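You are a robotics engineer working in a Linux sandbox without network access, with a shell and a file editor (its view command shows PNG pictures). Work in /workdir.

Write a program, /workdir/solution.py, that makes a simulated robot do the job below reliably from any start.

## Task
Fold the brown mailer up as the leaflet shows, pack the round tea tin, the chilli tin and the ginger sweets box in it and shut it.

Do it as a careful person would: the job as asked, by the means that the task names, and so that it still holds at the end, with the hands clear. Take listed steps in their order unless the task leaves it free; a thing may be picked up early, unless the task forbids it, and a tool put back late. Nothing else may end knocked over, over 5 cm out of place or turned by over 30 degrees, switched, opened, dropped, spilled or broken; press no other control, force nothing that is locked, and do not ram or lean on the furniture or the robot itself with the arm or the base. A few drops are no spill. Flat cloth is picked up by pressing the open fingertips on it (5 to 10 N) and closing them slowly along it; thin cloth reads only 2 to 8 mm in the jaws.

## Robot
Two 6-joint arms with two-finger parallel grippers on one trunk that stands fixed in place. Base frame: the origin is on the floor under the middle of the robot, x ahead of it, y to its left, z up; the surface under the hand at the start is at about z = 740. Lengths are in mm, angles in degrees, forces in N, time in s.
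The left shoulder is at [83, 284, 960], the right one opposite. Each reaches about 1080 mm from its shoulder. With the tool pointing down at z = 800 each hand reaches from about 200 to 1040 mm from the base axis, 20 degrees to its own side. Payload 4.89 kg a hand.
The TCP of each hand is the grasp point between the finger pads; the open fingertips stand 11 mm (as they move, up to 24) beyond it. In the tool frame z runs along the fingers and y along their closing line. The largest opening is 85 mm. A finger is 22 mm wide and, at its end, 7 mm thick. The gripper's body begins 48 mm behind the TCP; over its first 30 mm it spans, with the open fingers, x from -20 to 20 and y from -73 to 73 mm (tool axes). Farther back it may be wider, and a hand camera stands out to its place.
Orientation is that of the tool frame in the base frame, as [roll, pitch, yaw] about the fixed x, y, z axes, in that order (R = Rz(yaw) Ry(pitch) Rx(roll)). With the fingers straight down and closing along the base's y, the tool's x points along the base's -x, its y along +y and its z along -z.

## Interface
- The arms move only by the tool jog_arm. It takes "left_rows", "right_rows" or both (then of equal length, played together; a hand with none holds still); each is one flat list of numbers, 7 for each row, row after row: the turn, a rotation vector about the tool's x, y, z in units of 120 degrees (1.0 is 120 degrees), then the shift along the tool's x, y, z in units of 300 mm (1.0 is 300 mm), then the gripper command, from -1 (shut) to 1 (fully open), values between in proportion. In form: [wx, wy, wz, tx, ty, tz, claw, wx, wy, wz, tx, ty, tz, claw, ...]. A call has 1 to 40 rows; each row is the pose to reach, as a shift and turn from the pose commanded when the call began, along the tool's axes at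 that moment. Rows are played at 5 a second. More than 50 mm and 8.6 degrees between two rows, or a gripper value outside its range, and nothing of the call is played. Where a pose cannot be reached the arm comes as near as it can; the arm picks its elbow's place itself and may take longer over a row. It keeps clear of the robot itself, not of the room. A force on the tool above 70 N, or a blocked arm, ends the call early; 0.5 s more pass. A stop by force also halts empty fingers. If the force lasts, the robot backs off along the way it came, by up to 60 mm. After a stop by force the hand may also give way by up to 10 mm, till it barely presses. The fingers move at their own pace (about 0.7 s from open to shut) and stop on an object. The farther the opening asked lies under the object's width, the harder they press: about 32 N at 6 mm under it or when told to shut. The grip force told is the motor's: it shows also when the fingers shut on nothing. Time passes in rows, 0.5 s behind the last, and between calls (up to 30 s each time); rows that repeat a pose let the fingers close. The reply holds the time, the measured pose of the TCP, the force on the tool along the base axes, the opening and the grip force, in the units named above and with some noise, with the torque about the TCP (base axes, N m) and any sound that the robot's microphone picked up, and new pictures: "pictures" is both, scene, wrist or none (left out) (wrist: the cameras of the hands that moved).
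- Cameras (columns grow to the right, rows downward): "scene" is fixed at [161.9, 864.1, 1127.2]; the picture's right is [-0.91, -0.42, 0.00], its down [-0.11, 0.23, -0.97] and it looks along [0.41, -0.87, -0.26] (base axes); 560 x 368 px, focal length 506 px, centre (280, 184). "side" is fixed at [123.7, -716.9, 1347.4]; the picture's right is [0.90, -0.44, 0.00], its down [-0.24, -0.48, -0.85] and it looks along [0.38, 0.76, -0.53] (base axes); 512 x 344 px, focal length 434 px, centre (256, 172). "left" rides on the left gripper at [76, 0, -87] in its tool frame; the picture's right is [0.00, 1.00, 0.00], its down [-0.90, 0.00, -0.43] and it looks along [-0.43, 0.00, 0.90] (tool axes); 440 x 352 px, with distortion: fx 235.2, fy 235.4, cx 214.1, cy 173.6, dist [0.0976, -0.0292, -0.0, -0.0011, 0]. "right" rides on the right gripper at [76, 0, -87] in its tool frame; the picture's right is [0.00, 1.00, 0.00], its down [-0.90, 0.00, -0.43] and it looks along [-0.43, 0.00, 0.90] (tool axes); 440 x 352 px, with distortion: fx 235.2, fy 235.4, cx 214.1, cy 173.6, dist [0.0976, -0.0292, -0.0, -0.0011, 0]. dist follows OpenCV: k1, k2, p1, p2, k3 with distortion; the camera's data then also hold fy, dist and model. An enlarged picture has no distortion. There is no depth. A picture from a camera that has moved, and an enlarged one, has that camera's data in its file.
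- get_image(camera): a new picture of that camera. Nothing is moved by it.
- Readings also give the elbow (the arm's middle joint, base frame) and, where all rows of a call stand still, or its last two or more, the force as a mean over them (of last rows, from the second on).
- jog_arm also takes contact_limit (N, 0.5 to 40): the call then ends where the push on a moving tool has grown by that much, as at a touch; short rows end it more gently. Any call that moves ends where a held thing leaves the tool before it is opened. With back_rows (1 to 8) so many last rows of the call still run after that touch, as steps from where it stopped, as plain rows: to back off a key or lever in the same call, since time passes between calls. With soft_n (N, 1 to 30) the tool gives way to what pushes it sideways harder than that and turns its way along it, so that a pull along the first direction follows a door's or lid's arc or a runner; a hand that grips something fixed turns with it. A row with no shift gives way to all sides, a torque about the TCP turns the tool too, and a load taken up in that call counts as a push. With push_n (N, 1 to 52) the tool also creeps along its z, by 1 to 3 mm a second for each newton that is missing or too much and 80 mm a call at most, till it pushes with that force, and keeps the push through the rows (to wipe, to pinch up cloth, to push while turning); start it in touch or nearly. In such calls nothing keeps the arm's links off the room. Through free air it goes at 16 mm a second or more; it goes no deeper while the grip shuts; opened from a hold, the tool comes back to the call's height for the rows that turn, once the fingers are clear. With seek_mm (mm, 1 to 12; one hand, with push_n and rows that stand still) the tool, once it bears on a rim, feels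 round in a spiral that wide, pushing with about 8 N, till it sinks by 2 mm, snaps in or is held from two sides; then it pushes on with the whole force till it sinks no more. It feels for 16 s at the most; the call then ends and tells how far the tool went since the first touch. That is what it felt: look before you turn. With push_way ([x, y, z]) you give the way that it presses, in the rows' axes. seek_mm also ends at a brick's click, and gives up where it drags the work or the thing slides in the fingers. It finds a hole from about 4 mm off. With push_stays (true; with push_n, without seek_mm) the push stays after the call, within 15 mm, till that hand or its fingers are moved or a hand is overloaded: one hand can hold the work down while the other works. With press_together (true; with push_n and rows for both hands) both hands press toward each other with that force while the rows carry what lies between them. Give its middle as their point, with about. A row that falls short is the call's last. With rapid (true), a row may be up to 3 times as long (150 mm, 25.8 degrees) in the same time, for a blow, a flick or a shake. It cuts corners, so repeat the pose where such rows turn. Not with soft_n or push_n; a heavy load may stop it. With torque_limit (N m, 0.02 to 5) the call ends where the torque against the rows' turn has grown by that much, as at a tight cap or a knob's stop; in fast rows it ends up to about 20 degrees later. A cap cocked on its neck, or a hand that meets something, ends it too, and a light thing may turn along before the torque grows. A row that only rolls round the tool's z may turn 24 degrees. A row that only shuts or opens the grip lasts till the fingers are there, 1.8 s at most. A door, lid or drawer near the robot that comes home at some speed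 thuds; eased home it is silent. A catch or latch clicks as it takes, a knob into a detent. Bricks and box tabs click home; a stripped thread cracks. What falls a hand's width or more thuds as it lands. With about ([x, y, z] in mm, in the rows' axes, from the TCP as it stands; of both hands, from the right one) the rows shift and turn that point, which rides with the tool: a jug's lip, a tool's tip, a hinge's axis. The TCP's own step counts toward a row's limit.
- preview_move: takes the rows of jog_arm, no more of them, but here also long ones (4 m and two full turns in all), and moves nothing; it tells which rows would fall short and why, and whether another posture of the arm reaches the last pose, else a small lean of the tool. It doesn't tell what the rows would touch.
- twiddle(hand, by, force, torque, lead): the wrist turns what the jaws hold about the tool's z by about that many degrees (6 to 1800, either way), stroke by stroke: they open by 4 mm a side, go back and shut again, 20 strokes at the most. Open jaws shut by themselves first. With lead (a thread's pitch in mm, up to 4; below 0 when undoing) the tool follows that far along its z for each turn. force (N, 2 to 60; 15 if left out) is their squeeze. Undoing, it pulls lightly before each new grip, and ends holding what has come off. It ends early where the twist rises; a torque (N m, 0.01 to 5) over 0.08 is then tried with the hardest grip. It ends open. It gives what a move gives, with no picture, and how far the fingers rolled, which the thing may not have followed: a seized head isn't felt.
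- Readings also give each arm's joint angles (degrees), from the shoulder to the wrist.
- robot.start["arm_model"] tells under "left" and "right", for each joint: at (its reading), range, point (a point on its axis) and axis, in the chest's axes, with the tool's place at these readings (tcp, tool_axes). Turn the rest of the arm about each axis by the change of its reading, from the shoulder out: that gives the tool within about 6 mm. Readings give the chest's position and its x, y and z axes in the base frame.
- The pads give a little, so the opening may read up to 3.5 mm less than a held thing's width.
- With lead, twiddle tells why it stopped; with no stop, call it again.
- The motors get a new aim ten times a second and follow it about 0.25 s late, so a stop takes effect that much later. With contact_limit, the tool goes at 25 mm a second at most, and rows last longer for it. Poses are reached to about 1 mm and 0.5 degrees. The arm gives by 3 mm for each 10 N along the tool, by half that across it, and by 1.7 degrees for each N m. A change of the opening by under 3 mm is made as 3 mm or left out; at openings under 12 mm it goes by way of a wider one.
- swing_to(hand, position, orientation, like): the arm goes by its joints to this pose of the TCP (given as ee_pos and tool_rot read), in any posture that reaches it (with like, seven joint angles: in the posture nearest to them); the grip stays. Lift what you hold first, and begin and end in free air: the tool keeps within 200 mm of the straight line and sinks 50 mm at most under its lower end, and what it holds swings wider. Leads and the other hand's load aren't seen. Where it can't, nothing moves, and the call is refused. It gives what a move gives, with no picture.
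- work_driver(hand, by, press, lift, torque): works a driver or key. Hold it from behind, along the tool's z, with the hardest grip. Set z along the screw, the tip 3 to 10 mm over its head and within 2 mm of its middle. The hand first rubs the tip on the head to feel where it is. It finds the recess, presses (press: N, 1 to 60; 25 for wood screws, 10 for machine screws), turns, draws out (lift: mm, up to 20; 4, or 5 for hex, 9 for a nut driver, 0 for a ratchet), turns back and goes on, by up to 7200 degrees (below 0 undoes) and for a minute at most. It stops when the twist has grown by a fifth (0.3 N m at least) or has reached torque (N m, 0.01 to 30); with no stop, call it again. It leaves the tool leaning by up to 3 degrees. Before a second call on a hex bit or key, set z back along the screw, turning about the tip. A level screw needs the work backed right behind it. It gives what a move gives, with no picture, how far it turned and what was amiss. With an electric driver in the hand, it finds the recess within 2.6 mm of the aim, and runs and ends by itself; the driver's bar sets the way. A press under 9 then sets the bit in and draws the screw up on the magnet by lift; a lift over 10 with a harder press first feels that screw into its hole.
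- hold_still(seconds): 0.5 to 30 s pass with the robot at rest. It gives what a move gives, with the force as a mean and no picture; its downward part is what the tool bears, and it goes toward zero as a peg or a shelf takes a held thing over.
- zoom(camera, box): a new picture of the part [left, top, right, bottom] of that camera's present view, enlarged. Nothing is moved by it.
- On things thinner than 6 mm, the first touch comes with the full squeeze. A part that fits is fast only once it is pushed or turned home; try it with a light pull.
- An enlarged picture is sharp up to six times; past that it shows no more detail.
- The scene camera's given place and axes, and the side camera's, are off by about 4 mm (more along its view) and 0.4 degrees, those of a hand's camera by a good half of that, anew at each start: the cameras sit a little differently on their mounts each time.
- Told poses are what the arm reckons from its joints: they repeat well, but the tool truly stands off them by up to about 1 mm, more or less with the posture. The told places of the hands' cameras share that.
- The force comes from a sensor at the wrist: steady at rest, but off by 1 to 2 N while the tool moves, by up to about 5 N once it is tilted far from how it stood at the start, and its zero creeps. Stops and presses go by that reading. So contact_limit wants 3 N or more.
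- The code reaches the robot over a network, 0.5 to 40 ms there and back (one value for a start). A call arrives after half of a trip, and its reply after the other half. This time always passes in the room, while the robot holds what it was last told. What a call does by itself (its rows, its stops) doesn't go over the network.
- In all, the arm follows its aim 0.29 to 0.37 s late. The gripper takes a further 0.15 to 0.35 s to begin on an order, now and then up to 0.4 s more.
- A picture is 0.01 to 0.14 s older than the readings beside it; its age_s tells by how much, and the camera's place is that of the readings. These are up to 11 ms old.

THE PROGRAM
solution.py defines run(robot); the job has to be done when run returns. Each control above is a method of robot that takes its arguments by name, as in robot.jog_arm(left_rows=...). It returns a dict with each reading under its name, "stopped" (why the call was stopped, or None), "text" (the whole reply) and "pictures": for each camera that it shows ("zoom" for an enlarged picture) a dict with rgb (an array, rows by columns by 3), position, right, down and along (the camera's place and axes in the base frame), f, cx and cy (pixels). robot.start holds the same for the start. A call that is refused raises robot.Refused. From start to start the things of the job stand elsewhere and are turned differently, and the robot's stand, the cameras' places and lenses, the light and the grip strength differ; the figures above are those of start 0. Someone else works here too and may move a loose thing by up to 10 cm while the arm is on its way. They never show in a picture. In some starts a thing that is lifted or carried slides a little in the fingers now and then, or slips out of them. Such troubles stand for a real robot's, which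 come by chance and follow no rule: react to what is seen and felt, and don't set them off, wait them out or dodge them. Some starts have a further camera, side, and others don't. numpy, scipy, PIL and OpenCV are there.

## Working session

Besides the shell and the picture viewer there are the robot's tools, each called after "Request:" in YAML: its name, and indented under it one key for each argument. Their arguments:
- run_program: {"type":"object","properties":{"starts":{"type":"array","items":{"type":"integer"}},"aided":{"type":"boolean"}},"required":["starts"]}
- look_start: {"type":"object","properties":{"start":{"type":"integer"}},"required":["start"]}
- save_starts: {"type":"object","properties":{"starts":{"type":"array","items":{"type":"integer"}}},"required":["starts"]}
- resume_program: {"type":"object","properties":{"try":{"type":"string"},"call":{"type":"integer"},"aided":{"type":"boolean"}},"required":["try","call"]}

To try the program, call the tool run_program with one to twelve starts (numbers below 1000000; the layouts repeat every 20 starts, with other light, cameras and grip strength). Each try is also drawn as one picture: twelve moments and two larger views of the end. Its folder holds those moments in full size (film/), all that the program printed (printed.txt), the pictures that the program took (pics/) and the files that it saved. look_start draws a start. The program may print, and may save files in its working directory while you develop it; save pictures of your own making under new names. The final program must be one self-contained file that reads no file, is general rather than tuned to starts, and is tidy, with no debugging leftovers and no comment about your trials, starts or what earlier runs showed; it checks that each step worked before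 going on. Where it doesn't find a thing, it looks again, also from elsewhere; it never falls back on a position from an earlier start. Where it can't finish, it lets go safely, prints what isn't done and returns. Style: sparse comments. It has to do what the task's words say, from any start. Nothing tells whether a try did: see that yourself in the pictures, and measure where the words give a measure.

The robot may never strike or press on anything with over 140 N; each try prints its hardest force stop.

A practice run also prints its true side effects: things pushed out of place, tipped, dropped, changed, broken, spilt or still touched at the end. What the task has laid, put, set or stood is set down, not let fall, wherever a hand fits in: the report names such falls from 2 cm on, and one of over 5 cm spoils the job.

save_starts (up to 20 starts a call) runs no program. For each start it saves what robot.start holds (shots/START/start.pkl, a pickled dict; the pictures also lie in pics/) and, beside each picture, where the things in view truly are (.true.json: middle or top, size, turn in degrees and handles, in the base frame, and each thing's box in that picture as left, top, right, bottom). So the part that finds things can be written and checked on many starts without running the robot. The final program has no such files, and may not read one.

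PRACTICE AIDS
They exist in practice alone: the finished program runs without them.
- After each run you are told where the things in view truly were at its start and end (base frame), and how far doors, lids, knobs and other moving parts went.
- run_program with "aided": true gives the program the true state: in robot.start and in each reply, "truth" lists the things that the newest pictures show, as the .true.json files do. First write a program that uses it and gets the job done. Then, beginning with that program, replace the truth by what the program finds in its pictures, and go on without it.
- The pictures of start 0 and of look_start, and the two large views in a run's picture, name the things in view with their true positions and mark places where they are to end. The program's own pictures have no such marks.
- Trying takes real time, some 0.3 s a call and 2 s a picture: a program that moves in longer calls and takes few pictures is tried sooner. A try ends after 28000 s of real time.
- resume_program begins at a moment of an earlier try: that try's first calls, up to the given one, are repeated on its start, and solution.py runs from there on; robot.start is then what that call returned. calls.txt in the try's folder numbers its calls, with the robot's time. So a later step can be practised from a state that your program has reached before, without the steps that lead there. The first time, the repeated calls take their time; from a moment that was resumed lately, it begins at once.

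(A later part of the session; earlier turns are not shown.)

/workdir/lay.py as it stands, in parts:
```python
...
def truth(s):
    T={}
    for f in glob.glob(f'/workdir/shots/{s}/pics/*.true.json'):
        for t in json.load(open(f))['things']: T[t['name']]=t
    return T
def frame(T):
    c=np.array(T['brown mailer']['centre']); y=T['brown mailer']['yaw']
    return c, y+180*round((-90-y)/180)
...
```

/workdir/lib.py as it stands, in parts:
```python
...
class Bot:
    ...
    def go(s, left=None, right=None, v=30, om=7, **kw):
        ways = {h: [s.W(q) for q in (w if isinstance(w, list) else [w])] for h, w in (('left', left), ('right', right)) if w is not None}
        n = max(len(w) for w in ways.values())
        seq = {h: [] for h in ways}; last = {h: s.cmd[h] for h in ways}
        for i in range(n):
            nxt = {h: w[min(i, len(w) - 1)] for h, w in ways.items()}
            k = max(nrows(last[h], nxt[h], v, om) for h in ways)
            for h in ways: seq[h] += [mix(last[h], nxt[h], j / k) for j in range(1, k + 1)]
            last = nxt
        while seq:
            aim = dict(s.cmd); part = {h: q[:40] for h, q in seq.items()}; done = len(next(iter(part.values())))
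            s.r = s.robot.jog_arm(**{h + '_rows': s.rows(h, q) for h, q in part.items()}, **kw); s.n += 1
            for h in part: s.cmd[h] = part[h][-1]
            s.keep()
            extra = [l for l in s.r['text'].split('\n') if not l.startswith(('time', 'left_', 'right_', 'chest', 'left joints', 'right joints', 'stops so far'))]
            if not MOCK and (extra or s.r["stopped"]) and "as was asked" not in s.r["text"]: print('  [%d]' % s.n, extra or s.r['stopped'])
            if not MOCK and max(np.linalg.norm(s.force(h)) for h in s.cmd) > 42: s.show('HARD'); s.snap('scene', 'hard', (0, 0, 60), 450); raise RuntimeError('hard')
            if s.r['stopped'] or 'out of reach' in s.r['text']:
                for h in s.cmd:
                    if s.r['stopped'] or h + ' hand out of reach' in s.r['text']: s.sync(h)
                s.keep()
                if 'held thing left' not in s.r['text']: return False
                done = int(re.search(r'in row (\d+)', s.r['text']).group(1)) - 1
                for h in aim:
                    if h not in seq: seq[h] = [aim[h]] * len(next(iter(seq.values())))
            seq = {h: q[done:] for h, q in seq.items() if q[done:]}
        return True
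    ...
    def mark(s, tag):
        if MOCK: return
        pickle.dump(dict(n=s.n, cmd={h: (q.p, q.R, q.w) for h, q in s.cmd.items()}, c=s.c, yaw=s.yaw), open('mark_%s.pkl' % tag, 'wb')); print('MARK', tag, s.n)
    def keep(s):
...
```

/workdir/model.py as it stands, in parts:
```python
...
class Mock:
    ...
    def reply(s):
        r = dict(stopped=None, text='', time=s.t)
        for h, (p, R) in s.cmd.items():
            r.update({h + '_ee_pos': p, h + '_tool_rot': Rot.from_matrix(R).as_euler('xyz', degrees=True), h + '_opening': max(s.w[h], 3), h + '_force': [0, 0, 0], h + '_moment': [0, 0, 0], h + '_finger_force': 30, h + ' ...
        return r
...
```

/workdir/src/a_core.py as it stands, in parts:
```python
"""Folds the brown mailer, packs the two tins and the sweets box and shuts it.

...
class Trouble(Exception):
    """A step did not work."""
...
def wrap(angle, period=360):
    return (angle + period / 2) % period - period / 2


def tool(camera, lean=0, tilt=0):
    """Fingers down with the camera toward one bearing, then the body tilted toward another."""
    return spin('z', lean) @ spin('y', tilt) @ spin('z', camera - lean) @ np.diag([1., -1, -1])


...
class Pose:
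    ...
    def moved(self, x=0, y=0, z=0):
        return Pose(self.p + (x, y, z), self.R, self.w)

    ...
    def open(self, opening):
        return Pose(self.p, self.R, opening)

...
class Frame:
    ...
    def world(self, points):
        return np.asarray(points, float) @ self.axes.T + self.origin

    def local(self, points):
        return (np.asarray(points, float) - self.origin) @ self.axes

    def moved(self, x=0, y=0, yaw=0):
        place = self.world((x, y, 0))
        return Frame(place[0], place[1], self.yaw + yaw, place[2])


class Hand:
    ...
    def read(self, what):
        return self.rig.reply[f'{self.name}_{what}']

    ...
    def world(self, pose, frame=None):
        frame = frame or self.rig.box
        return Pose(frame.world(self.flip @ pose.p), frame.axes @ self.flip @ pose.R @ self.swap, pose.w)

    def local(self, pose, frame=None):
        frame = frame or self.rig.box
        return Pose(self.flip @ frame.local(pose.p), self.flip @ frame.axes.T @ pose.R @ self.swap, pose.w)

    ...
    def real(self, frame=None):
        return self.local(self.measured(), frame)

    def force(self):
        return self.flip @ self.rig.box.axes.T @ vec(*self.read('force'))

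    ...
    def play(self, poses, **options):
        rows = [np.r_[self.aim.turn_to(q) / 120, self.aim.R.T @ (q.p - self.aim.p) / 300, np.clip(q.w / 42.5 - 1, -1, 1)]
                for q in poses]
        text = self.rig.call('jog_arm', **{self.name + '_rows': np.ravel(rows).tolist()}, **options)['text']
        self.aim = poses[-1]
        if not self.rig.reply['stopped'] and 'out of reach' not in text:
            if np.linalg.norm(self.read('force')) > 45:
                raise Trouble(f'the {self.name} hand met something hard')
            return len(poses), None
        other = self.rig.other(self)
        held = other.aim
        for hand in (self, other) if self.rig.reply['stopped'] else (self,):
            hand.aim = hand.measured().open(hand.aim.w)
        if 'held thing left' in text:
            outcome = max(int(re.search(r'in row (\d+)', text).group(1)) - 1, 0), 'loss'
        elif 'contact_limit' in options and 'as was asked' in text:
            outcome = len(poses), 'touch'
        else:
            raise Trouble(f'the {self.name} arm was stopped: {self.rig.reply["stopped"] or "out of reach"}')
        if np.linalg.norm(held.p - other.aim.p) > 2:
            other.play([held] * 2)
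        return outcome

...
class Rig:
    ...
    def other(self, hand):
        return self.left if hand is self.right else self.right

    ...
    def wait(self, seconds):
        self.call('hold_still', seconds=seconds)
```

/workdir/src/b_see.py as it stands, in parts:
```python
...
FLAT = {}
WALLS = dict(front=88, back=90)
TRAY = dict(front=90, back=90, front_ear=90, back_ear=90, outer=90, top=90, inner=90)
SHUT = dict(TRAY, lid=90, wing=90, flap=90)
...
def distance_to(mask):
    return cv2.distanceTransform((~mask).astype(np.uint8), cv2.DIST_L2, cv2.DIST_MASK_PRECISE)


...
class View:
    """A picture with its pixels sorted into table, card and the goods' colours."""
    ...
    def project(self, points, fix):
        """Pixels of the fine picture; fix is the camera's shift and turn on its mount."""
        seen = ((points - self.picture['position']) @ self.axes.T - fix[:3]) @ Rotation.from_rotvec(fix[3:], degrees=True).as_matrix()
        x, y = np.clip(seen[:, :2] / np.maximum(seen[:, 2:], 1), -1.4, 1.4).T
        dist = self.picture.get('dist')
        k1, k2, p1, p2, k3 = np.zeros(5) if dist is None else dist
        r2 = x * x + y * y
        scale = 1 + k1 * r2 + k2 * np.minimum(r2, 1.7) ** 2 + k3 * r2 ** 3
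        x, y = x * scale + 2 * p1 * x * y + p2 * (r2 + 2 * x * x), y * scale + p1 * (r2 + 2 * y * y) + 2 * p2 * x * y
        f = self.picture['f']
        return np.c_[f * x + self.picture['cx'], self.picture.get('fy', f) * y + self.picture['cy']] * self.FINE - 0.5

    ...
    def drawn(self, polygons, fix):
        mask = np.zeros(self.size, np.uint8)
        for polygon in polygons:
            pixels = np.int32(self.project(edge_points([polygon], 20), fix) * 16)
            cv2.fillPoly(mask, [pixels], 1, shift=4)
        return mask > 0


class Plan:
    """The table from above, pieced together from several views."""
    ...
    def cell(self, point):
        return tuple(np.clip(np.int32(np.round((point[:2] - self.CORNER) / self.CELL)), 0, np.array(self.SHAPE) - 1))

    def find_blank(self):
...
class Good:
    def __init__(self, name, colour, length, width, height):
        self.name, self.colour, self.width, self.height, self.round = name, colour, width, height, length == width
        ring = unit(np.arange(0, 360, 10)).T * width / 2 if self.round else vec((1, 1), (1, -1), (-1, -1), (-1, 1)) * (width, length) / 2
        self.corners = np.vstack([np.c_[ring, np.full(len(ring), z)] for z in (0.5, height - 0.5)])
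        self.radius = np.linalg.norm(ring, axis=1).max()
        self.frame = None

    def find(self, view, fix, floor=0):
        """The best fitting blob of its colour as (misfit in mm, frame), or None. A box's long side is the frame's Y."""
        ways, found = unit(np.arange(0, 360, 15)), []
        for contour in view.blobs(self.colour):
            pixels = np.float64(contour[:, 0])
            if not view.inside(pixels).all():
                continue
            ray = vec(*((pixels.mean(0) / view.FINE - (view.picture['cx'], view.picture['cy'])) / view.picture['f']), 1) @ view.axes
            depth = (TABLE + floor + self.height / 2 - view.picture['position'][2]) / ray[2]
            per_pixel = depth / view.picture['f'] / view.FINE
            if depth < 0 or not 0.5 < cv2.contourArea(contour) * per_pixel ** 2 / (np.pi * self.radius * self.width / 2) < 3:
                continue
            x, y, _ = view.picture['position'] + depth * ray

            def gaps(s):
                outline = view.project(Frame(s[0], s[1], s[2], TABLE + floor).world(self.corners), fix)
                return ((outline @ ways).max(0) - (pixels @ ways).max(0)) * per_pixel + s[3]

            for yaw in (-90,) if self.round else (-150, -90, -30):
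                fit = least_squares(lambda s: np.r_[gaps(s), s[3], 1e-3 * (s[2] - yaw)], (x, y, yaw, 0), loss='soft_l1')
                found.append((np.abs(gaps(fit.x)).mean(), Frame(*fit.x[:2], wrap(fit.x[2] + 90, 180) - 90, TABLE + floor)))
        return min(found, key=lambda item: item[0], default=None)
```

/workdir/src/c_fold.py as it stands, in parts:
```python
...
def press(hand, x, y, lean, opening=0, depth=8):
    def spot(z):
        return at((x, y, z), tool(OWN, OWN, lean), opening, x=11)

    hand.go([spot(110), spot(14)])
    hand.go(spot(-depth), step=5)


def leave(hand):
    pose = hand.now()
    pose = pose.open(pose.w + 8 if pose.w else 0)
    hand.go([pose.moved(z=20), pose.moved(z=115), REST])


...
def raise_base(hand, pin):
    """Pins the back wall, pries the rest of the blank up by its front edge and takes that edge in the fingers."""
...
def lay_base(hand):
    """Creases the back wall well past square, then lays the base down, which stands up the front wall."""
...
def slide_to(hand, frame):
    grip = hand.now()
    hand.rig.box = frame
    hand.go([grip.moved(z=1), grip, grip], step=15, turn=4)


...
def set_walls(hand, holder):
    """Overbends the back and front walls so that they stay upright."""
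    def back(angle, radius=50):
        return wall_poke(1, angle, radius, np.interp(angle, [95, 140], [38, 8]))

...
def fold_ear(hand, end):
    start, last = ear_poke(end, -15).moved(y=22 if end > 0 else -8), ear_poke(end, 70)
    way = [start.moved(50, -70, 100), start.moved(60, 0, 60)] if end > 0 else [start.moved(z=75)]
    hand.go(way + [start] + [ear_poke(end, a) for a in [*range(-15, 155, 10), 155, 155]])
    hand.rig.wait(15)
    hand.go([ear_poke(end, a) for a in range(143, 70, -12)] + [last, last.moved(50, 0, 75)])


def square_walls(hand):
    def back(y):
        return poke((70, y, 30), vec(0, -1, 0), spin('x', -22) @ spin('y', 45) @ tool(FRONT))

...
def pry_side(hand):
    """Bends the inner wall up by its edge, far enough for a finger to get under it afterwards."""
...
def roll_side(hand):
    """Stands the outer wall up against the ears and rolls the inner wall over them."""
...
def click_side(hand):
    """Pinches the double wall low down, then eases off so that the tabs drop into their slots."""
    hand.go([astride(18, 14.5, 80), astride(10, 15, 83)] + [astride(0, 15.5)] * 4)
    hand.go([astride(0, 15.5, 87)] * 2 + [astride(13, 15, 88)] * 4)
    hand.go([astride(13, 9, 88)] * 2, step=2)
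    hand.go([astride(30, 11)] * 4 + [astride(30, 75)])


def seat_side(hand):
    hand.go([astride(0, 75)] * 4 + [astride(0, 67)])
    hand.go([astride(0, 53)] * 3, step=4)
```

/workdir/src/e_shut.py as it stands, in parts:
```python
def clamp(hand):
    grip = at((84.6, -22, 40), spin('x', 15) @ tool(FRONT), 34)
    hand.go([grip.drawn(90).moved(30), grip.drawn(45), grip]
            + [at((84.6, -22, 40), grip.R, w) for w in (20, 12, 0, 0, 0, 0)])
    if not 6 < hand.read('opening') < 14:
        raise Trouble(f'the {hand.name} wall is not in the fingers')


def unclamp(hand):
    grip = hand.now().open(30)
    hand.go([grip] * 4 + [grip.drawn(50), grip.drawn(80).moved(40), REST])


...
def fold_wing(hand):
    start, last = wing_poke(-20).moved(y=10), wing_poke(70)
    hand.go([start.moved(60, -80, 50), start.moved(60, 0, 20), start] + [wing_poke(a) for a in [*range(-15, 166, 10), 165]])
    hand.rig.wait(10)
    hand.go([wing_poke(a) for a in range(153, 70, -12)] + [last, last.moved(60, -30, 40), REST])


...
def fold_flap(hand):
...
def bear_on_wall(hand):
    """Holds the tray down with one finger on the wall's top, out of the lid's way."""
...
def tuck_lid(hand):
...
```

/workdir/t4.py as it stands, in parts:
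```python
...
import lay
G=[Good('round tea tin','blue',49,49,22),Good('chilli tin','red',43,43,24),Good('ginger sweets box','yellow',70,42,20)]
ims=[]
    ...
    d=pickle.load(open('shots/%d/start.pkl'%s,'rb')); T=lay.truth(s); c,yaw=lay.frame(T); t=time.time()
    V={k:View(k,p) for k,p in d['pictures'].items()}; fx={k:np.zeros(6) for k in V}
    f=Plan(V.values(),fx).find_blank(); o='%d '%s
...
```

```bash
cd /workdir && cat > src/d_goods.py <<'E'


SLANT = tool(FRONT, FRONT, 15)


def finger_room(good, frame, others):
    """How near the opened fingers come to the other goods."""
    x = np.array([-1, 1])[:, None, None] * (good.width / 2 + vec(8, 24))[:, None] + np.zeros(3)
    fingers = frame.world(np.c_[x.ravel(), np.tile([-11, 0, 11], 4), np.zeros(12)])
    return min((other.distance(fingers).min() for other in others), default=100)


def grasp(hand, good, floor=0):
    """Goes down round the good and shuts the fingers; tells whether it is held."""
    grip = at((0, 0, floor + good.height - 13), SLANT, good.width)
    wide = grip.open(good.width + (10 if floor else 20))
    hand.go(wide.moved(z=32), good.frame)
    if hand.go(wide, good.frame, contact_limit=8) is None:
        hand.go([grip.open(good.width - 10)] * 5, good.frame)
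        if abs(hand.read('opening') - good.width) < 4.5:
            return True
    hand.go([hand.now(good.frame).open(wide.w)] * 4 + [wide.moved(z=80)], good.frame)
    return False


def holds(hand, good):
    return abs(hand.read('opening') - good.width) < 5


def set_down(hand, good, way, frame):
    """Carries the good along the way, lowers it till it stands and lets go. Returns its height, or None if it was lost."""
    way = [pose.open(good.width - 10) for pose in way]
    for pose in way:
        if hand.go(pose, frame) or not holds(hand, good):
            hand.go([hand.now(frame).moved(z=40).open(good.width + 10)] * 2, frame)
            return None
    hand.go(way[-1].moved(z=good.height - 20 - way[-1].open(good.width).tip()[2]), frame, contact_limit=4)
    pose = hand.now(frame).open(good.width + 5)
    hand.go([pose] * 4 + [pose.drawn(30)], frame)
    return pose.open(good.width).tip()[2] - (good.height - 13)


def nudge(hand, start, end, y):
    """Pushes a good along the tray's floor with the shut fingers."""
    def spot(x, z=11):
        return at((x, y, z), SLANT)

    off = end + 4 * np.sign(start - end)
    hand.go([spot(start, 42)] * 4)
    if hand.go(spot(start), contact_limit=5) is None:
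        hand.go([spot(end), spot(end), spot(off)], step=8)
    hand.go(hand.now().moved(z=90))
E
cat > src/f_job.py <<'E'


class Job(Rig):
    def __init__(self, robot):
        super().__init__(robot)
        self.fixes = {camera: np.zeros(6) for camera in ('left', 'right', 'scene', 'side')}
        self.tea = Good('round tea tin', 'blue', 49, 49, 22)
        self.chilli = Good('chilli tin', 'red', 43, 43, 24)
        self.ginger = Good('ginger sweets box', 'yellow', 70, 42, 20)
        self.goods = [self.tea, self.chilli, self.ginger]
        self.plan = self.start_place = self.station = None

    def view(self, hand, pose=None, frame=None):
        if pose is not None:
            hand.go([pose, pose], frame, step=45, turn=8)
        return View(hand.name, self.robot.get_image(camera=hand.name)['pictures'][hand.name])

    def aside(self, hand):
        hand.go(at((400, 20, 310), tool(FRONT), 85), step=45, turn=8)

    def survey(self):
        views = [View(camera, picture) for camera, picture in self.reply['pictures'].items()]
        for hand in (self.left, self.right):
            hand.go(hand.now().moved(z=320 - hand.now().tip()[2]))
        blank = Plan(views, self.fixes).find_blank()
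        for x, y in ((80, 50), (300, 50), (80, 250)):
            if blank is None:
                views += [self.view(hand, at((x + 80, y, 330), tool(FRONT), 85)) for hand in (self.left, self.right)]
                blank = Plan(views, self.fixes).find_blank()
        if blank is None:
            raise Trouble('the mailer was not found')
        self.box = Frame(*blank.world((0, 75, 0))[:2], -90)
        for hand in (self.right, self.left):
            self.aside(self.other(hand))
            for _ in range(2):
                near = [self.view(hand, at((0, 0, 300), tool(camera), 85)) for camera in (OWN, FRONT, ACROSS)]
                blank = Plan(near, self.fixes).find_blank() or blank
                place, share = fit_mailer(near, self.fixes, FLAT, blank, calibrate=True)
                if share > 0.6:
                    break
            views += near
        views.append(self.view(self.left, at((330, 10, 300), tool(FRONT), 85)))
        self.box, self.plan = place, Plan(views, self.fixes)
        for good in self.goods:
            if not self.spot(good, views[-4:]):
                self.search(good)
        self.choose_places()

    def choose_places(self):
        """Where both arms have room, given the leaflet at the back."""
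        free = np.uint8(self.plan.table + self.plan.card >= 1)
        for good in self.goods:
            cv2.circle(free, self.plan.cell(good.frame.origin)[::-1], int((good.radius + 30) / Plan.CELL), 1, -1)
        free = cv2.morphologyEx(free, cv2.MORPH_CLOSE, np.ones((4, 4), np.uint8))
        x = self.box.origin[0]
        (row, first), (_, last) = self.plan.cell(vec(x + 230, -320)), self.plan.cell(vec(x, 0))
        blocked = np.flatnonzero((free[row:, first:last] == 0).sum(1) >= 4)
        limit = x + 230 + Plan.CELL * (blocked[0] if len(blocked) else 100)
        self.start_place = Frame(max(min(x + 25, limit - 290, 470), x - 15), -150, -90)
        x = np.clip(limit - 190, 410, 480)
        self.station = Frame(x, np.interp(x, [410, 480], [-125, -145]), np.interp(x, [410, 480], [-82, -88]))

    def spot(self, good, views, floor=0):
        found = [good.find(view, self.fixes[view.camera], floor) for view in views]
        found = [item for item in found if item and item[0] < 1.3]
        if found:
            good.frame = min(found, key=lambda item: item[0])[1]
        return bool(found)

    def search(self, good):
        square = Frame(*self.box.origin[:2], -90)
        self.left.go(self.left.now().moved(z=max(0, 290 - self.left.now().tip()[2])))
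        for x, y, camera in ((330, 60, FRONT), (330, -60, FRONT), (200, 0, OWN), (520, 60, FRONT), (330, 200, FRONT)):
            if self.spot(good, [self.view(self.left, at((x, y, 300), tool(camera), 85), square)]):
                return
        raise Trouble(f'the {good.name} was not found')

    def locate(self, hand, folds):
        """Finds the mailer again, wherever it has got to."""
        views = []
        for camera in (FRONT, OWN):
            if not views:
                hand.go(hand.now().moved(z=max(0, 250 - hand.now().tip()[2])), step=45)
            views.append(self.view(hand, at((0, 40 if folds else 75, 280), tool(camera), 85)))
            place, share = fit_mailer(views, self.fixes, folds, self.box)
            if share < 0.6:
                starts = [self.box.moved(x, y) for x in (-70, 0, 70) for y in (-70, 0, 70)]
                place, share = max((fit_mailer(views, self.fixes, folds, start) for start in starts), key=lambda item: item[1])
            if share >= 0.6:
                self.box = place
                return views[-1]
        raise Trouble('the mailer does not look as it should')

    def pick(self, good):
        hand = self.left
        for _ in range(5):
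            aim = good.frame
            over = at((0, 0, good.height + 85), SLANT, 85)
            hand.go(hand.now().moved(z=max(0, 100 - hand.now().tip()[2])))
            if not self.spot(good, [self.view(hand, over, aim)]):
                self.search(good)
                continue
            if np.linalg.norm(good.frame.origin - aim.origin) > 30:
                continue
            others = [other for other in self.goods if other is not good]
            if good.round:
                turns = [Frame(*good.frame.origin[:2], -90 + turn) for turn in (0, 25, -25, 50, -50, 80, -80)]
                good.frame = max(turns, key=lambda frame: min(finger_room(good, frame, others), 8))
            if grasp(hand, good):
                return
        raise Trouble(f'the {good.name} could not be picked up')

    def in_the_way(self, point, radius):
        x, y, _ = self.station.local(point)
        return x > -(285 if y < 130 + radius else 170) - radius

    def parking_place(self, good):
        room = distance_to(self.plan.table < 1) * Plan.CELL
        places = [vec(x, y, TABLE) for x in range(300, 720, 10) for y in range(60, 420, 10)]
        places = [p for p in places if not self.in_the_way(p, good.radius + 10) and room[self.plan.cell(p)] > good.radius + 15
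                  and all(other.distance(p[None])[0] > good.radius + 30 for other in self.goods if other is not good)]
        if not places:
            raise Trouble(f'no free place for the {good.name}')
        return Frame(*min(places, key=lambda p: np.linalg.norm(p - good.frame.origin))[:2], -90)

    def clear_way(self):
        for good in sorted(self.goods, key=lambda good: -good.frame.origin[1]):
            for _ in range(3):
                if not self.in_the_way(good.frame.origin, good.radius):
                    break
                self.pick(good)
                place = self.parking_place(good)
                above = at((0, 0, good.height + 19), SLANT, good.width)
                way = [self.left.now(place).moved(z=32), above, above.moved(z=-24)]
                if set_down(self.left, good, way, place) is None:
                    self.search(good)
                else:
                    good.frame = place
                    self.left.go(above.moved(z=70).open(good.width + 5), place)

    def place_blank(self):
        hand, target = self.right, self.start_place
        self.left.go(self.left.now().moved(z=max(0, 150 - self.left.now().tip()[2])))
        self.left.go(REST.moved(80, 0, 40), target)
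        for _ in range(3):
            self.locate(hand, FLAT)
            if np.abs(target.local(self.box.origin)).max() < 28 and abs(self.box.yaw - target.yaw) < 9:
                return
            hand.go([at((0, 0, z), tool(FRONT), 80) for z in (150, 12)], step=45)
            hand.go(at((0, 0, -2), tool(FRONT), 80), step=4)
            slide_to(hand, target)
        self.locate(hand, FLAT)

    def stand_walls(self):
        raise_base(self.right, self.left)
        lay_base(self.right)
        slide_to(self.right, self.station)
        set_walls(self.right, self.left)
        self.locate(self.right, WALLS)
        self.right.go(REST)

    def fold_ears(self):
        left, right = self.left, self.right
        press(right, 50, -9, 22)
        for end in (1, -1):
            fold_ear(left, end)
        left.go(REST)
        press(left, 50, -9, 22)
        leave(right)
        for end in (1, -1):
            fold_ear(right, end)
        square_walls(right)

    def roll_sides(self):
        for hand in (self.right, self.left):
            pry_side(hand)
            roll_side(hand)
            click_side(hand)
            seat_side(hand)
            leave(self.left)
        leave(self.right)

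    def pack(self):
        hand = self.left
        self.locate(self.right, TRAY)
        self.right.go(REST.moved(z=60))
        for good, (x, y), slant, push in ((self.tea, (17, 23), 15, (-25, 1.5)), (self.ginger, (-20, 1), 15, (17, -8)),
                                          (self.chilli, (20, -22), 4, None)):
            for _ in range(3):
                self.pick(good)
                spot = at((x, y, good.height - 10), tool(FRONT, FRONT, slant), good.width)
                gate = at((190, -5, good.height + 70), SLANT, good.width)
                height = set_down(hand, good, [hand.now().moved(z=80), gate, spot.moved(z=80), spot.moved(z=30)], self.box)
                if height is not None:
                    break
                self.search(good)
            good.frame = self.box.moved(-x, y)
            if push:
                nudge(hand, *push, y)
            hand.go(hand.now().moved(z=max(0, 100 - hand.now().tip()[2])))
            hand.go(gate.open(hand.aim.w))
        view = self.locate(hand, TRAY)
        for good in self.goods:
            self.spot(good, [view], 3)
        hand.go(REST.moved(z=60))

    def fold_lid(self):
        left, right = self.left, self.right
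        clamp(left)
        slide_to(left, Frame(max(self.station.origin[0], 470), -140, -90))
        fold_wing(right)
        clamp(right)
        unclamp(left)
        fold_wing(left)
        fold_flap(left)
        unclamp(right)

    def shut(self):
        bear_on_wall(self.right)
        tuck_lid(self.left)
        self.left.go(REST)
        leave(self.right)
        self.locate(self.right, SHUT)
        self.right.go(REST)

    def steps(self):
        return [self.survey, self.clear_way, self.place_blank, self.stand_walls, self.fold_ears, self.roll_sides,
                self.pack, self.fold_lid, self.shut]


def run(robot):
    job = Job(robot)
    for step in job.steps():
        step()
E
python3 - <<'E'
s=open('/workdir/src/b_see.py').read()
s=s.replace('''        self.radius = np.linalg.norm(ring, axis=1).max()
        self.frame = None
''','''        self.length, self.radius = length, np.linalg.norm(ring, axis=1).max()
        self.frame = None

    def distance(self, points):
        """From its outline on the table."""
        offset = np.abs(self.frame.local(points)[:, :2])
        if self.round:
            return np.linalg.norm(offset, axis=1) - self.radius
        return np.linalg.norm(np.maximum(offset - (self.width / 2, self.length / 2), 0), axis=1)
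''')
s=s.replace("Frame(*fit.x[:2], wrap(fit.x[2] + 90, 180) - 90, TABLE + floor)","Frame(*fit.x[:2], wrap(fit.x[2] + 90, 180) - 90)")
s=s.replace("return tuple(np.clip(np.int32(np.round((point[:2] - self.CORNER) / self.CELL)), 0, np.array(self.SHAPE) - 1))","return tuple(np.clip(np.round((point[:2] - self.CORNER) / self.CELL), 0, np.array(self.SHAPE) - 1).astype(int).tolist())")
open('/workdir/src/b_see.py','w').write(s)
E
cat > dev.py <<'E'
# development hooks: logging, truth snaps, resume
import builtins, pickle, os, traceback, functools
from PIL import Image
np.set_printoptions(precision=1, suppress=True, linewidth=200, formatter={'float': lambda x: '%.1f' % x})
_log = open('log.txt', 'a')
def print(*a): builtins.print(*a, file=_log, flush=True)
class Spy:
    def __init__(s, robot): s._r = robot; s.start = robot.start; s.Refused = robot.Refused; s.n = 0; s.truth = {}; s.job = None; s.last = {}
    def __getattr__(s, k):
        f = getattr(s._r, k)
        def g(**kw):
            r = f(**kw); s.n += 1; s.last = {t['name']: t for t in r.get('truth', [])} if r.get('pictures') else {}
            s.truth.update(s.last)
            extra = [l for l in r['text'].split('\n') if l and not l.startswith(('time', 'left_', 'right_', 'chest', 'left joints', 'right joints', 'stops so far'))]
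            if k in ('jog_arm', 'hold_still') and extra and 'as was asked' not in r['text']: print('  [%d]' % s.n, str(extra)[:230])
            return r
        return g
def fr(f): return '(%.1f,%.1f,%.1f)' % (*f.origin[:2], f.yaw)
def show(job, tag='', hands='lr'):
    print('[%d] %s' % (job.robot.n, tag), *['| %s %s F%s w%.0f' % (h.name[0], h.real().tip(), h.force(), h.read('opening')) for h in (job.left, job.right) if h.name[0] in hands])
def delta(job, force=False):
    o = []; seen = job.__dict__.setdefault('seen', {})
    for k, t in sorted(job.robot.last.items()):
        if 'now' in t and k.startswith('brown'):
            if abs(t['now'] - seen.get(k, 0)) > 2.5: o.append('%s %.0f' % (k[13:].replace('right ', 'R').replace('left ', 'L').replace(' wall', '').replace('wall ', ''), t['now'])); seen[k] = t['now']
        elif k == 'brown mailer':
            v = np.r_[job.box.local(t['centre'])[:2], wrap(t['yaw'] - job.box.yaw, 180), t['tilt']]
            if force or abs(v - seen.get(k, 99)).max() > 1.2: o.insert(0, 'box%s' % v); seen[k] = v
    return ', '.join(o)
def snap(job, tag, p=(0, 0, 50), size=380, cam='scene'):
    if not SNAP: return
    c = job.fixed[cam if cam in job.fixed else 'scene']; cam = cam if cam in job.fixed else 'scene'; d = job.box.world(p) - c['position']; z = d @ c['along']
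    u, v = c['f'] * d @ c['right'] / z + c['cx'], c['f'] * d @ c['down'] / z + c['cy']
    Ht, Wd = c['rgb'].shape[:2]; a = min(Wd / 2, c['f'] * size / z / 2); b = a * Ht / Wd
    u = min(max(u, a), Wd - a); v = min(max(v, b), Ht - b)
    r = job.robot.zoom(camera=cam, box=[int(u - a), int(v - b), int(u + a), int(v + b)]); os.makedirs('s', exist_ok=True)
    Image.fromarray(r['pictures']['zoom']['rgb']).save('s/%03d_%s.png' % (job.robot.n, tag))
    print('   <%d %s>' % (job.robot.n, tag), delta(job))
def keep(job, tag):
    d = {k: v for k, v in job.__dict__.items() if k not in ('robot', 'reply', 'left', 'right', 'goods', 'tea', 'chilli', 'ginger')}
    flat = lambda v: ('F', v.origin, v.yaw) if isinstance(v, Frame) else ('P', v.__dict__) if isinstance(v, Plan) else ('V', v)
    pickle.dump(dict(n=job.robot.n, d={k: flat(v) for k, v in d.items()}, aim=[(h.aim.p, h.aim.R, h.aim.w) for h in (job.left, job.right)], goods=[flat(g.frame) for g in job.goods]), open('mark_%s.pkl' % tag, 'wb'))
def load(job, run, tag):
    import glob
    s = pickle.load(open(glob.glob('/workdir/runs/%s*/mark_%s.pkl' % (run, tag))[0], 'rb'))
    def un(v):
        if v[0] == 'F': return Frame(*v[1][:2], v[2], v[1][2])
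        if v[0] == 'P': p = Plan.__new__(Plan); p.__dict__.update(v[1]); return p
        return v[1]
    job.__dict__.update({k: un(v) for k, v in s['d'].items()}); job.robot.n = s['n']
    for h, a in zip((job.left, job.right), s['aim']): h.aim = Pose(*a)
    for g, v in zip(job.goods, s['goods']): g.frame = un(v)
def watch(name, picture=True):
    f = globals()[name]
    @functools.wraps(f)
    def g(hand, *a, **k):
        r = f(hand, *a, **k); job = hand.rig
        show(job, '%s %s%s' % (name, hand.name[0], '' if r is None else ' -> %s' % (np.round(r, 1) if isinstance(r, float) else r)), hand.name[0])
        if picture: snap(job, name + hand.name[0])
        return r
    globals()[name] = g
_feel, _fit, _spot, _locate = Hand.feel, fit_mailer, Job.spot, Job.locate
def feel(s, start, way, **k): r = _feel(s, start, way, **k); print('   feel', way, r and round(r, 1)); return r
def fit_mailer(views, fixes, folds, frame, calibrate=False):
    f, sh = _fit(views, fixes, folds, frame, calibrate)
    if calibrate or sh > 0.5: print('   fit', fr(f), 'share %.2f' % sh, np.round(fixes[views[0].camera], 2).tolist() if calibrate else '')
    return f, sh
def spot(s, good, views, floor=0):
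    r = _spot(s, good, views, floor); t = s.robot.truth.get(good.name)
    print('   spot', good.name[:6], r and fr(good.frame), 'err %s' % (good.frame.origin[:2] - t['centre'][:2]) if r and t else '', 'in box %s' % s.box.local(good.frame.origin)[:2] if floor and r else ''); return r
def locate(s, hand, folds):
    was = s.box; v = _locate(s, hand, folds); print('   locate moved', was.local(s.box.origin)[:2], '%.1f' % (s.box.yaw - was.yaw), delta(s, True)); return v
Hand.feel, Job.spot, Job.locate = feel, spot, locate
def play(robot, first=None, last=None, resume=None):
    job = Job(Spy(robot)); job.fixed = {k: p for k, p in robot.start.get('pictures', {}).items() if k in ('scene', 'side')}
    if resume: load(job, *resume)
    steps = job.steps(); names = [s.__name__ for s in steps]
    try:
        for step in steps[names.index(first) if first else 0:names.index(last) + 1 if last else None]:
            keep(job, step.__name__); print('-- %s n=%d t=%.0f' % (step.__name__, job.robot.n, job.reply['time'])); step()
            if step.__name__ == 'survey': print('   box', fr(job.box), 'start', fr(job.start_place), 'station', fr(job.station))
        keep(job, 'end'); print('-- end n=%d t=%.0f' % (job.robot.n, job.reply['time']))
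    except Exception:
        print(traceback.format_exc()[-600:]); show(job, 'FAIL'); globals()['SNAP'] = True; snap(job, 'fail', size=600); snap(job, 'fail', size=600, cam='side')
    return job
SNAP = True
E
cp solution.py old_stub.py; cp exp.py old_exp.py
cat > solution.py <<'E'
def run(robot):
    import glob
    g = {}
    src = ''.join(open(f).read() for f in sorted(glob.glob('/workdir/src/*.py')))
    open('sol.py', 'w').write(src); exec(compile(src, 'sol.py', 'exec'), g)
    for f in ('dev.py', 'exp.py'):
        src = open('/workdir/' + f).read()
        open(f, 'w').write(src)
        exec(compile(src, f, 'exec'), g)
    g['main'](robot)
E
cat > exp.py <<'E'
for n in ('raise_base', 'lay_base', 'slide_to', 'set_walls', 'fold_ear', 'square_walls', 'pry_side', 'roll_side', 'click_side', 'seat_side', 'fold_wing', 'fold_flap', 'tuck_lid'): watch(n)
for n in ('press', 'grasp', 'set_down', 'nudge', 'clamp', 'bear_on_wall'): watch(n, False)
def main(robot): play(robot)
E
python3 -c "
import glob
exec(''.join(open(f).read() for f in sorted(glob.glob('/workdir/src/*.py'))))"
```

```text
(no output)
```

Request:
run_program:
  starts: [16]
  aided: true

```text
start 16: the program ran to its end; ended at 136 s after 92 calls; force stops 1, the hardest at 70 N; side effects: parcel is still touched; picture: runs/050_start16/film.png
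truly, at the start (base frame, mm): brown mailer middle [359.0, -289.0, 741.0], turned -71.0 degrees; round tea tin middle [299.0, -29.0, 751.0], turned 169.0 degrees; brown mailer inside top [362.0, -288.0, 743.0], turned -71.0 degrees; chilli tin middle [398.0, 8.0, 752.0], turned -73.0 degrees; ginger sweets box middle [502.0, -30.0, 750.0], turned 119.0 degrees; mailer leaflet middle [750.0, -261.0, 873.0], turned -96.0 degrees; brown mailer tuck flap middle [590.0, -212.0, 741.0], turned to -0.0 degrees (shut 90.0, open 0.0); brown mailer left lid wing middle [485.0, -143.0, 741.0], turned to 0.0 degrees (shut 90.0, open 0.0); brown mailer right back ear middle [471.0, -366.0, 741.0], turned to 0.0 degrees (shut 90.0, open 0.0); brown mailer right inner wall middle [417.0, -463.0, 741.0], turned to 0.0 degrees (shut 90.0, open 0.0); brown mailer right lid wing middle [547.0, -330.0, 741.0], turned to 0.0 degrees (shut 90.0, open 0.0); brown mailer right wall top middle [407.0, -432.0, 741.0], turned to 0.0 degrees (shut 90.0, open 0.0); brown mailer right outer wall middle [396.0, -401.0, 741.0], turned to -0.0 degrees (shut 90.0, open 0.0); brown mailer lid middle [516.0, -237.0, 741.0], turned to -0.0 degrees (shut 90.0, open 0.0); brown mailer back wall middle [438.0, -263.0, 741.0], turned to -0.0 degrees (shut 90.0, open 0.0); brown mailer right front ear middle [315.0, -418.0, 741.0], turned to -0.0 degrees (shut 90.0, open 0.0)
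truly, at the end (base frame, mm): brown mailer middle [366.0, -182.0, 741.0], turned -83.0 degrees; round tea tin middle [451.0, 180.0, 751.0], turned 168.0 degrees; brown mailer inside top [370.0, -182.0, 743.0], turned -83.0 degrees; chilli tin middle [370.0, 170.0, 752.0], turned -73.0 degrees; ginger sweets box middle [641.0, 90.0, 750.0], turned -180.0 degrees; brown mailer back wall middle [449.0, -172.0, 741.0], turned to 0.0 degrees (shut 90.0, open 0.0); brown mailer front wall middle [284.0, -193.0, 742.0], turned to 0.4 degrees (shut 90.0, open 0.0); brown mailer left outer wall middle [352.0, -65.0, 742.0], turned to 0.1 degrees (shut 90.0, open 0.0); brown mailer right outer wall middle [381.0, -299.0, 742.0], turned to 0.5 degrees (shut 90.0, open 0.0); brown mailer left back ear middle [434.0, -64.0, 742.0], turned to 0.4 degrees (shut 90.0, open 0.0); brown mailer left front ear middle [271.0, -85.0, 742.0], turned to 0.4 degrees (shut 90.0, open 0.0); brown mailer right back ear middle [462.0, -280.0, 742.0], turned to 0.6 degrees (shut 90.0, open 0.0); brown mailer right front ear middle [299.0, -300.0, 742.0], turned to 0.5 degrees (shut 90.0, open 0.0); brown mailer left wall top middle [348.0, -33.0, 742.0], turned to 0.0 degrees (shut 90.0, open 0.0); brown mailer right wall top middle [385.0, -332.0, 742.0], turned to -0.0 degrees (shut 90.0, open 0.0); brown mailer lid middle [531.0, -162.0, 742.0], turned to 0.0 degrees (shut 90.0, open 0.0)
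truly, parts that move: brown mailer tuck flap turns from 90 (shut) to 0 (open) degrees: -0 at the start, -0 to -0 on the way, 0 at the end; brown mailer left lid wing turns from 90 (shut) to 0 (open) degrees: 0 at the start, 0 to 0.3 on the way, 0.3 at the end; brown mailer right back ear turns from 90 (shut) to 0 (open) degrees: 0 at the start, 0 to 0.6 on the way, 0.6 at the end; brown mailer right inner wall turns from 90 (shut) to 0 (open) degrees: 0 at the start, 0 to 0 on the way, 0 at the end; brown mailer right lid wing turns from 90 (shut) to 0 (open) degrees: 0 at the start, 0 to 0.3 on the way, 0.3 at the end; brown mailer right wall top turns from 90 (shut) to 0 (open) degrees: 0 at the start, 0 to 0 on the way, -0 at the end; brown mailer right outer wall turns from 90 (shut) to 0 (open) degrees: -0 at the start, -0 to 0.5 on the way, 0.5 at the end; brown mailer lid turns from 90 (shut) to 0 (open) degrees: -0 at the start, -0 to -0 on the way, 0 at the end
```

```bash
cd /workdir && ./L | cut -c1-210
```

```text
/workdir/runs/050_start16
-- survey n=0 t=0
   fit (359.5,-288.7,-71.5) share 0.75 [-0.38, 1.02, -2.27, 0.16, -0.09, -0.07]
   fit (358.2,-288.5,-71.3) share 0.75 [-2.18, 2.57, 1.02, -0.07, 0.17, -0.14]
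   spot round  (296.8,-26.6,-90.9) err [-2.2 2.4] 
   spot chilli (397.9,8.2,-92.5) err [-0.1 0.2] 
   spot ginger (501.4,-28.1,-150.7) err [-0.6 1.9] 
   box (358.2,-288.5,-71.3) start (370.2,-150.0,-90.0) station (470.2,-142.2,-87.2)
-- clear_way n=18 t=32
   spot chilli (397.9,7.7,-85.6) err [-0.1 -0.3] 
[24] grasp l -> True | l [268.1 132.5 11.1] F[0.3 -0.4 0.1] w43
[29] set_down l -> -0.1 | l [433.5 149.7 40.7] F[0.6 -0.8 -0.6] w49
   spot round  (298.6,-29.3,-86.3) err [-0.4 -0.3] 
[37] grasp l -> False | l [265.4 25.4 93.5] F[0.6 -0.4 -0.8] w69
   spot round  (371.4,14.9,-102.2) err [0.4 0.9] 
   spot round  (371.0,14.2,-94.9) err [0.0 0.2] 
[46] grasp l -> True | l [283.1 108.7 8.4] F[0.2 -0.3 0.5] w49
[51] set_down l -> -0.5 | l [417.0 229.5 37.8] F[0.2 -0.3 -0.5] w54
   spot ginger (500.9,-30.1,-151.4) err [-1.1 -0.1] 
[58] grasp l -> True | l [198.9 217.8 7.7] F[0.4 -0.2 0.9] w42
[63] set_down l -> 0.8 | l [271.0 380.1 37.3] F[-0.1 -0.4 -0.5] w47
-- place_blank n=64 t=97
   fit (359.7,-288.2,-71.5) share 0.70 
   locate moved [0.1 1.6] -0.2 box[0.6 -0.9 0.5 0.0]
  [72] ['stopped in row 4 (right hand): the held thing left the tool; the commanded pose is now the measured one']
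[73] slide_to r | r [3.5 -0.5 2.1] F[6.5 -0.4 18.1] w84
   <74 slide_tor> box[73.0 -5.2 12.0 0.0]
  [75] ['stopped in row 3 (right hand): the held thing left the tool; the commanded pose is now the measured one']
   fit (365.7,-221.8,-77.5) share 0.74 
   locate moved [71.8 -4.4] 12.5 box[1.0 -1.0 -0.5 0.0]
  [81] ['stopped in row 4 (right hand): the held thing left the tool; the commanded pose is now the measured one']
[82] slide_to r | r [3.3 -0.1 2.5] F[6.0 -0.8 14.7] w82
   <83 slide_tor> box[33.0 -3.2 7.0 0.0]
  [84] ['stopped in row 2 (right hand): the held thing left the tool; the commanded pose is now the measured one']
   fit (367.4,-181.5,-82.8) share 0.75 
   locate moved [31.5 -2.8] 7.2 box[1.4 -0.6 -0.2 0.0]
  [90] ['stopped in row 2 (right hand): the force on the tool passed its limit at 70 N (the readings are from after the stop); the commanded pose is now the measured one']
, in slide_to
    hand.go([grip.moved(z=1), grip, grip], step=15, turn=4)
    ~~~~~~~^^^^^^^^^^^^^^^^^^^^^^^^^^^^^^^^^^^^^^^^^^^^^^^^
  File "sol.py", line 149, in go
    played, why = self.play(rows[:40], **options)
                  ~~~~~~~~~^^^^^^^^^^^^^^^^^^^^^^
  File "sol.py", line 172, in play
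    raise Trouble(f'the {self.name} arm was stopped: {self.rig.reply["stopped"] or "out of reach"}')
Trouble: the right arm was stopped: stopped in row 2 (right hand): the force on the tool passed its limit at 70 N (the readings are from after the stop); the commanded pose is now the measured one

[90] FAIL | l [309.6 -10.1 229.6] F[0.3 0.2 0.0] w0 | r [30.8 -2.2 3.1] F[0.5 0.3 3.2] w80
   <91 fail> box[32.0 -4.2 7.0 0.0]
   <92 fail> 
```

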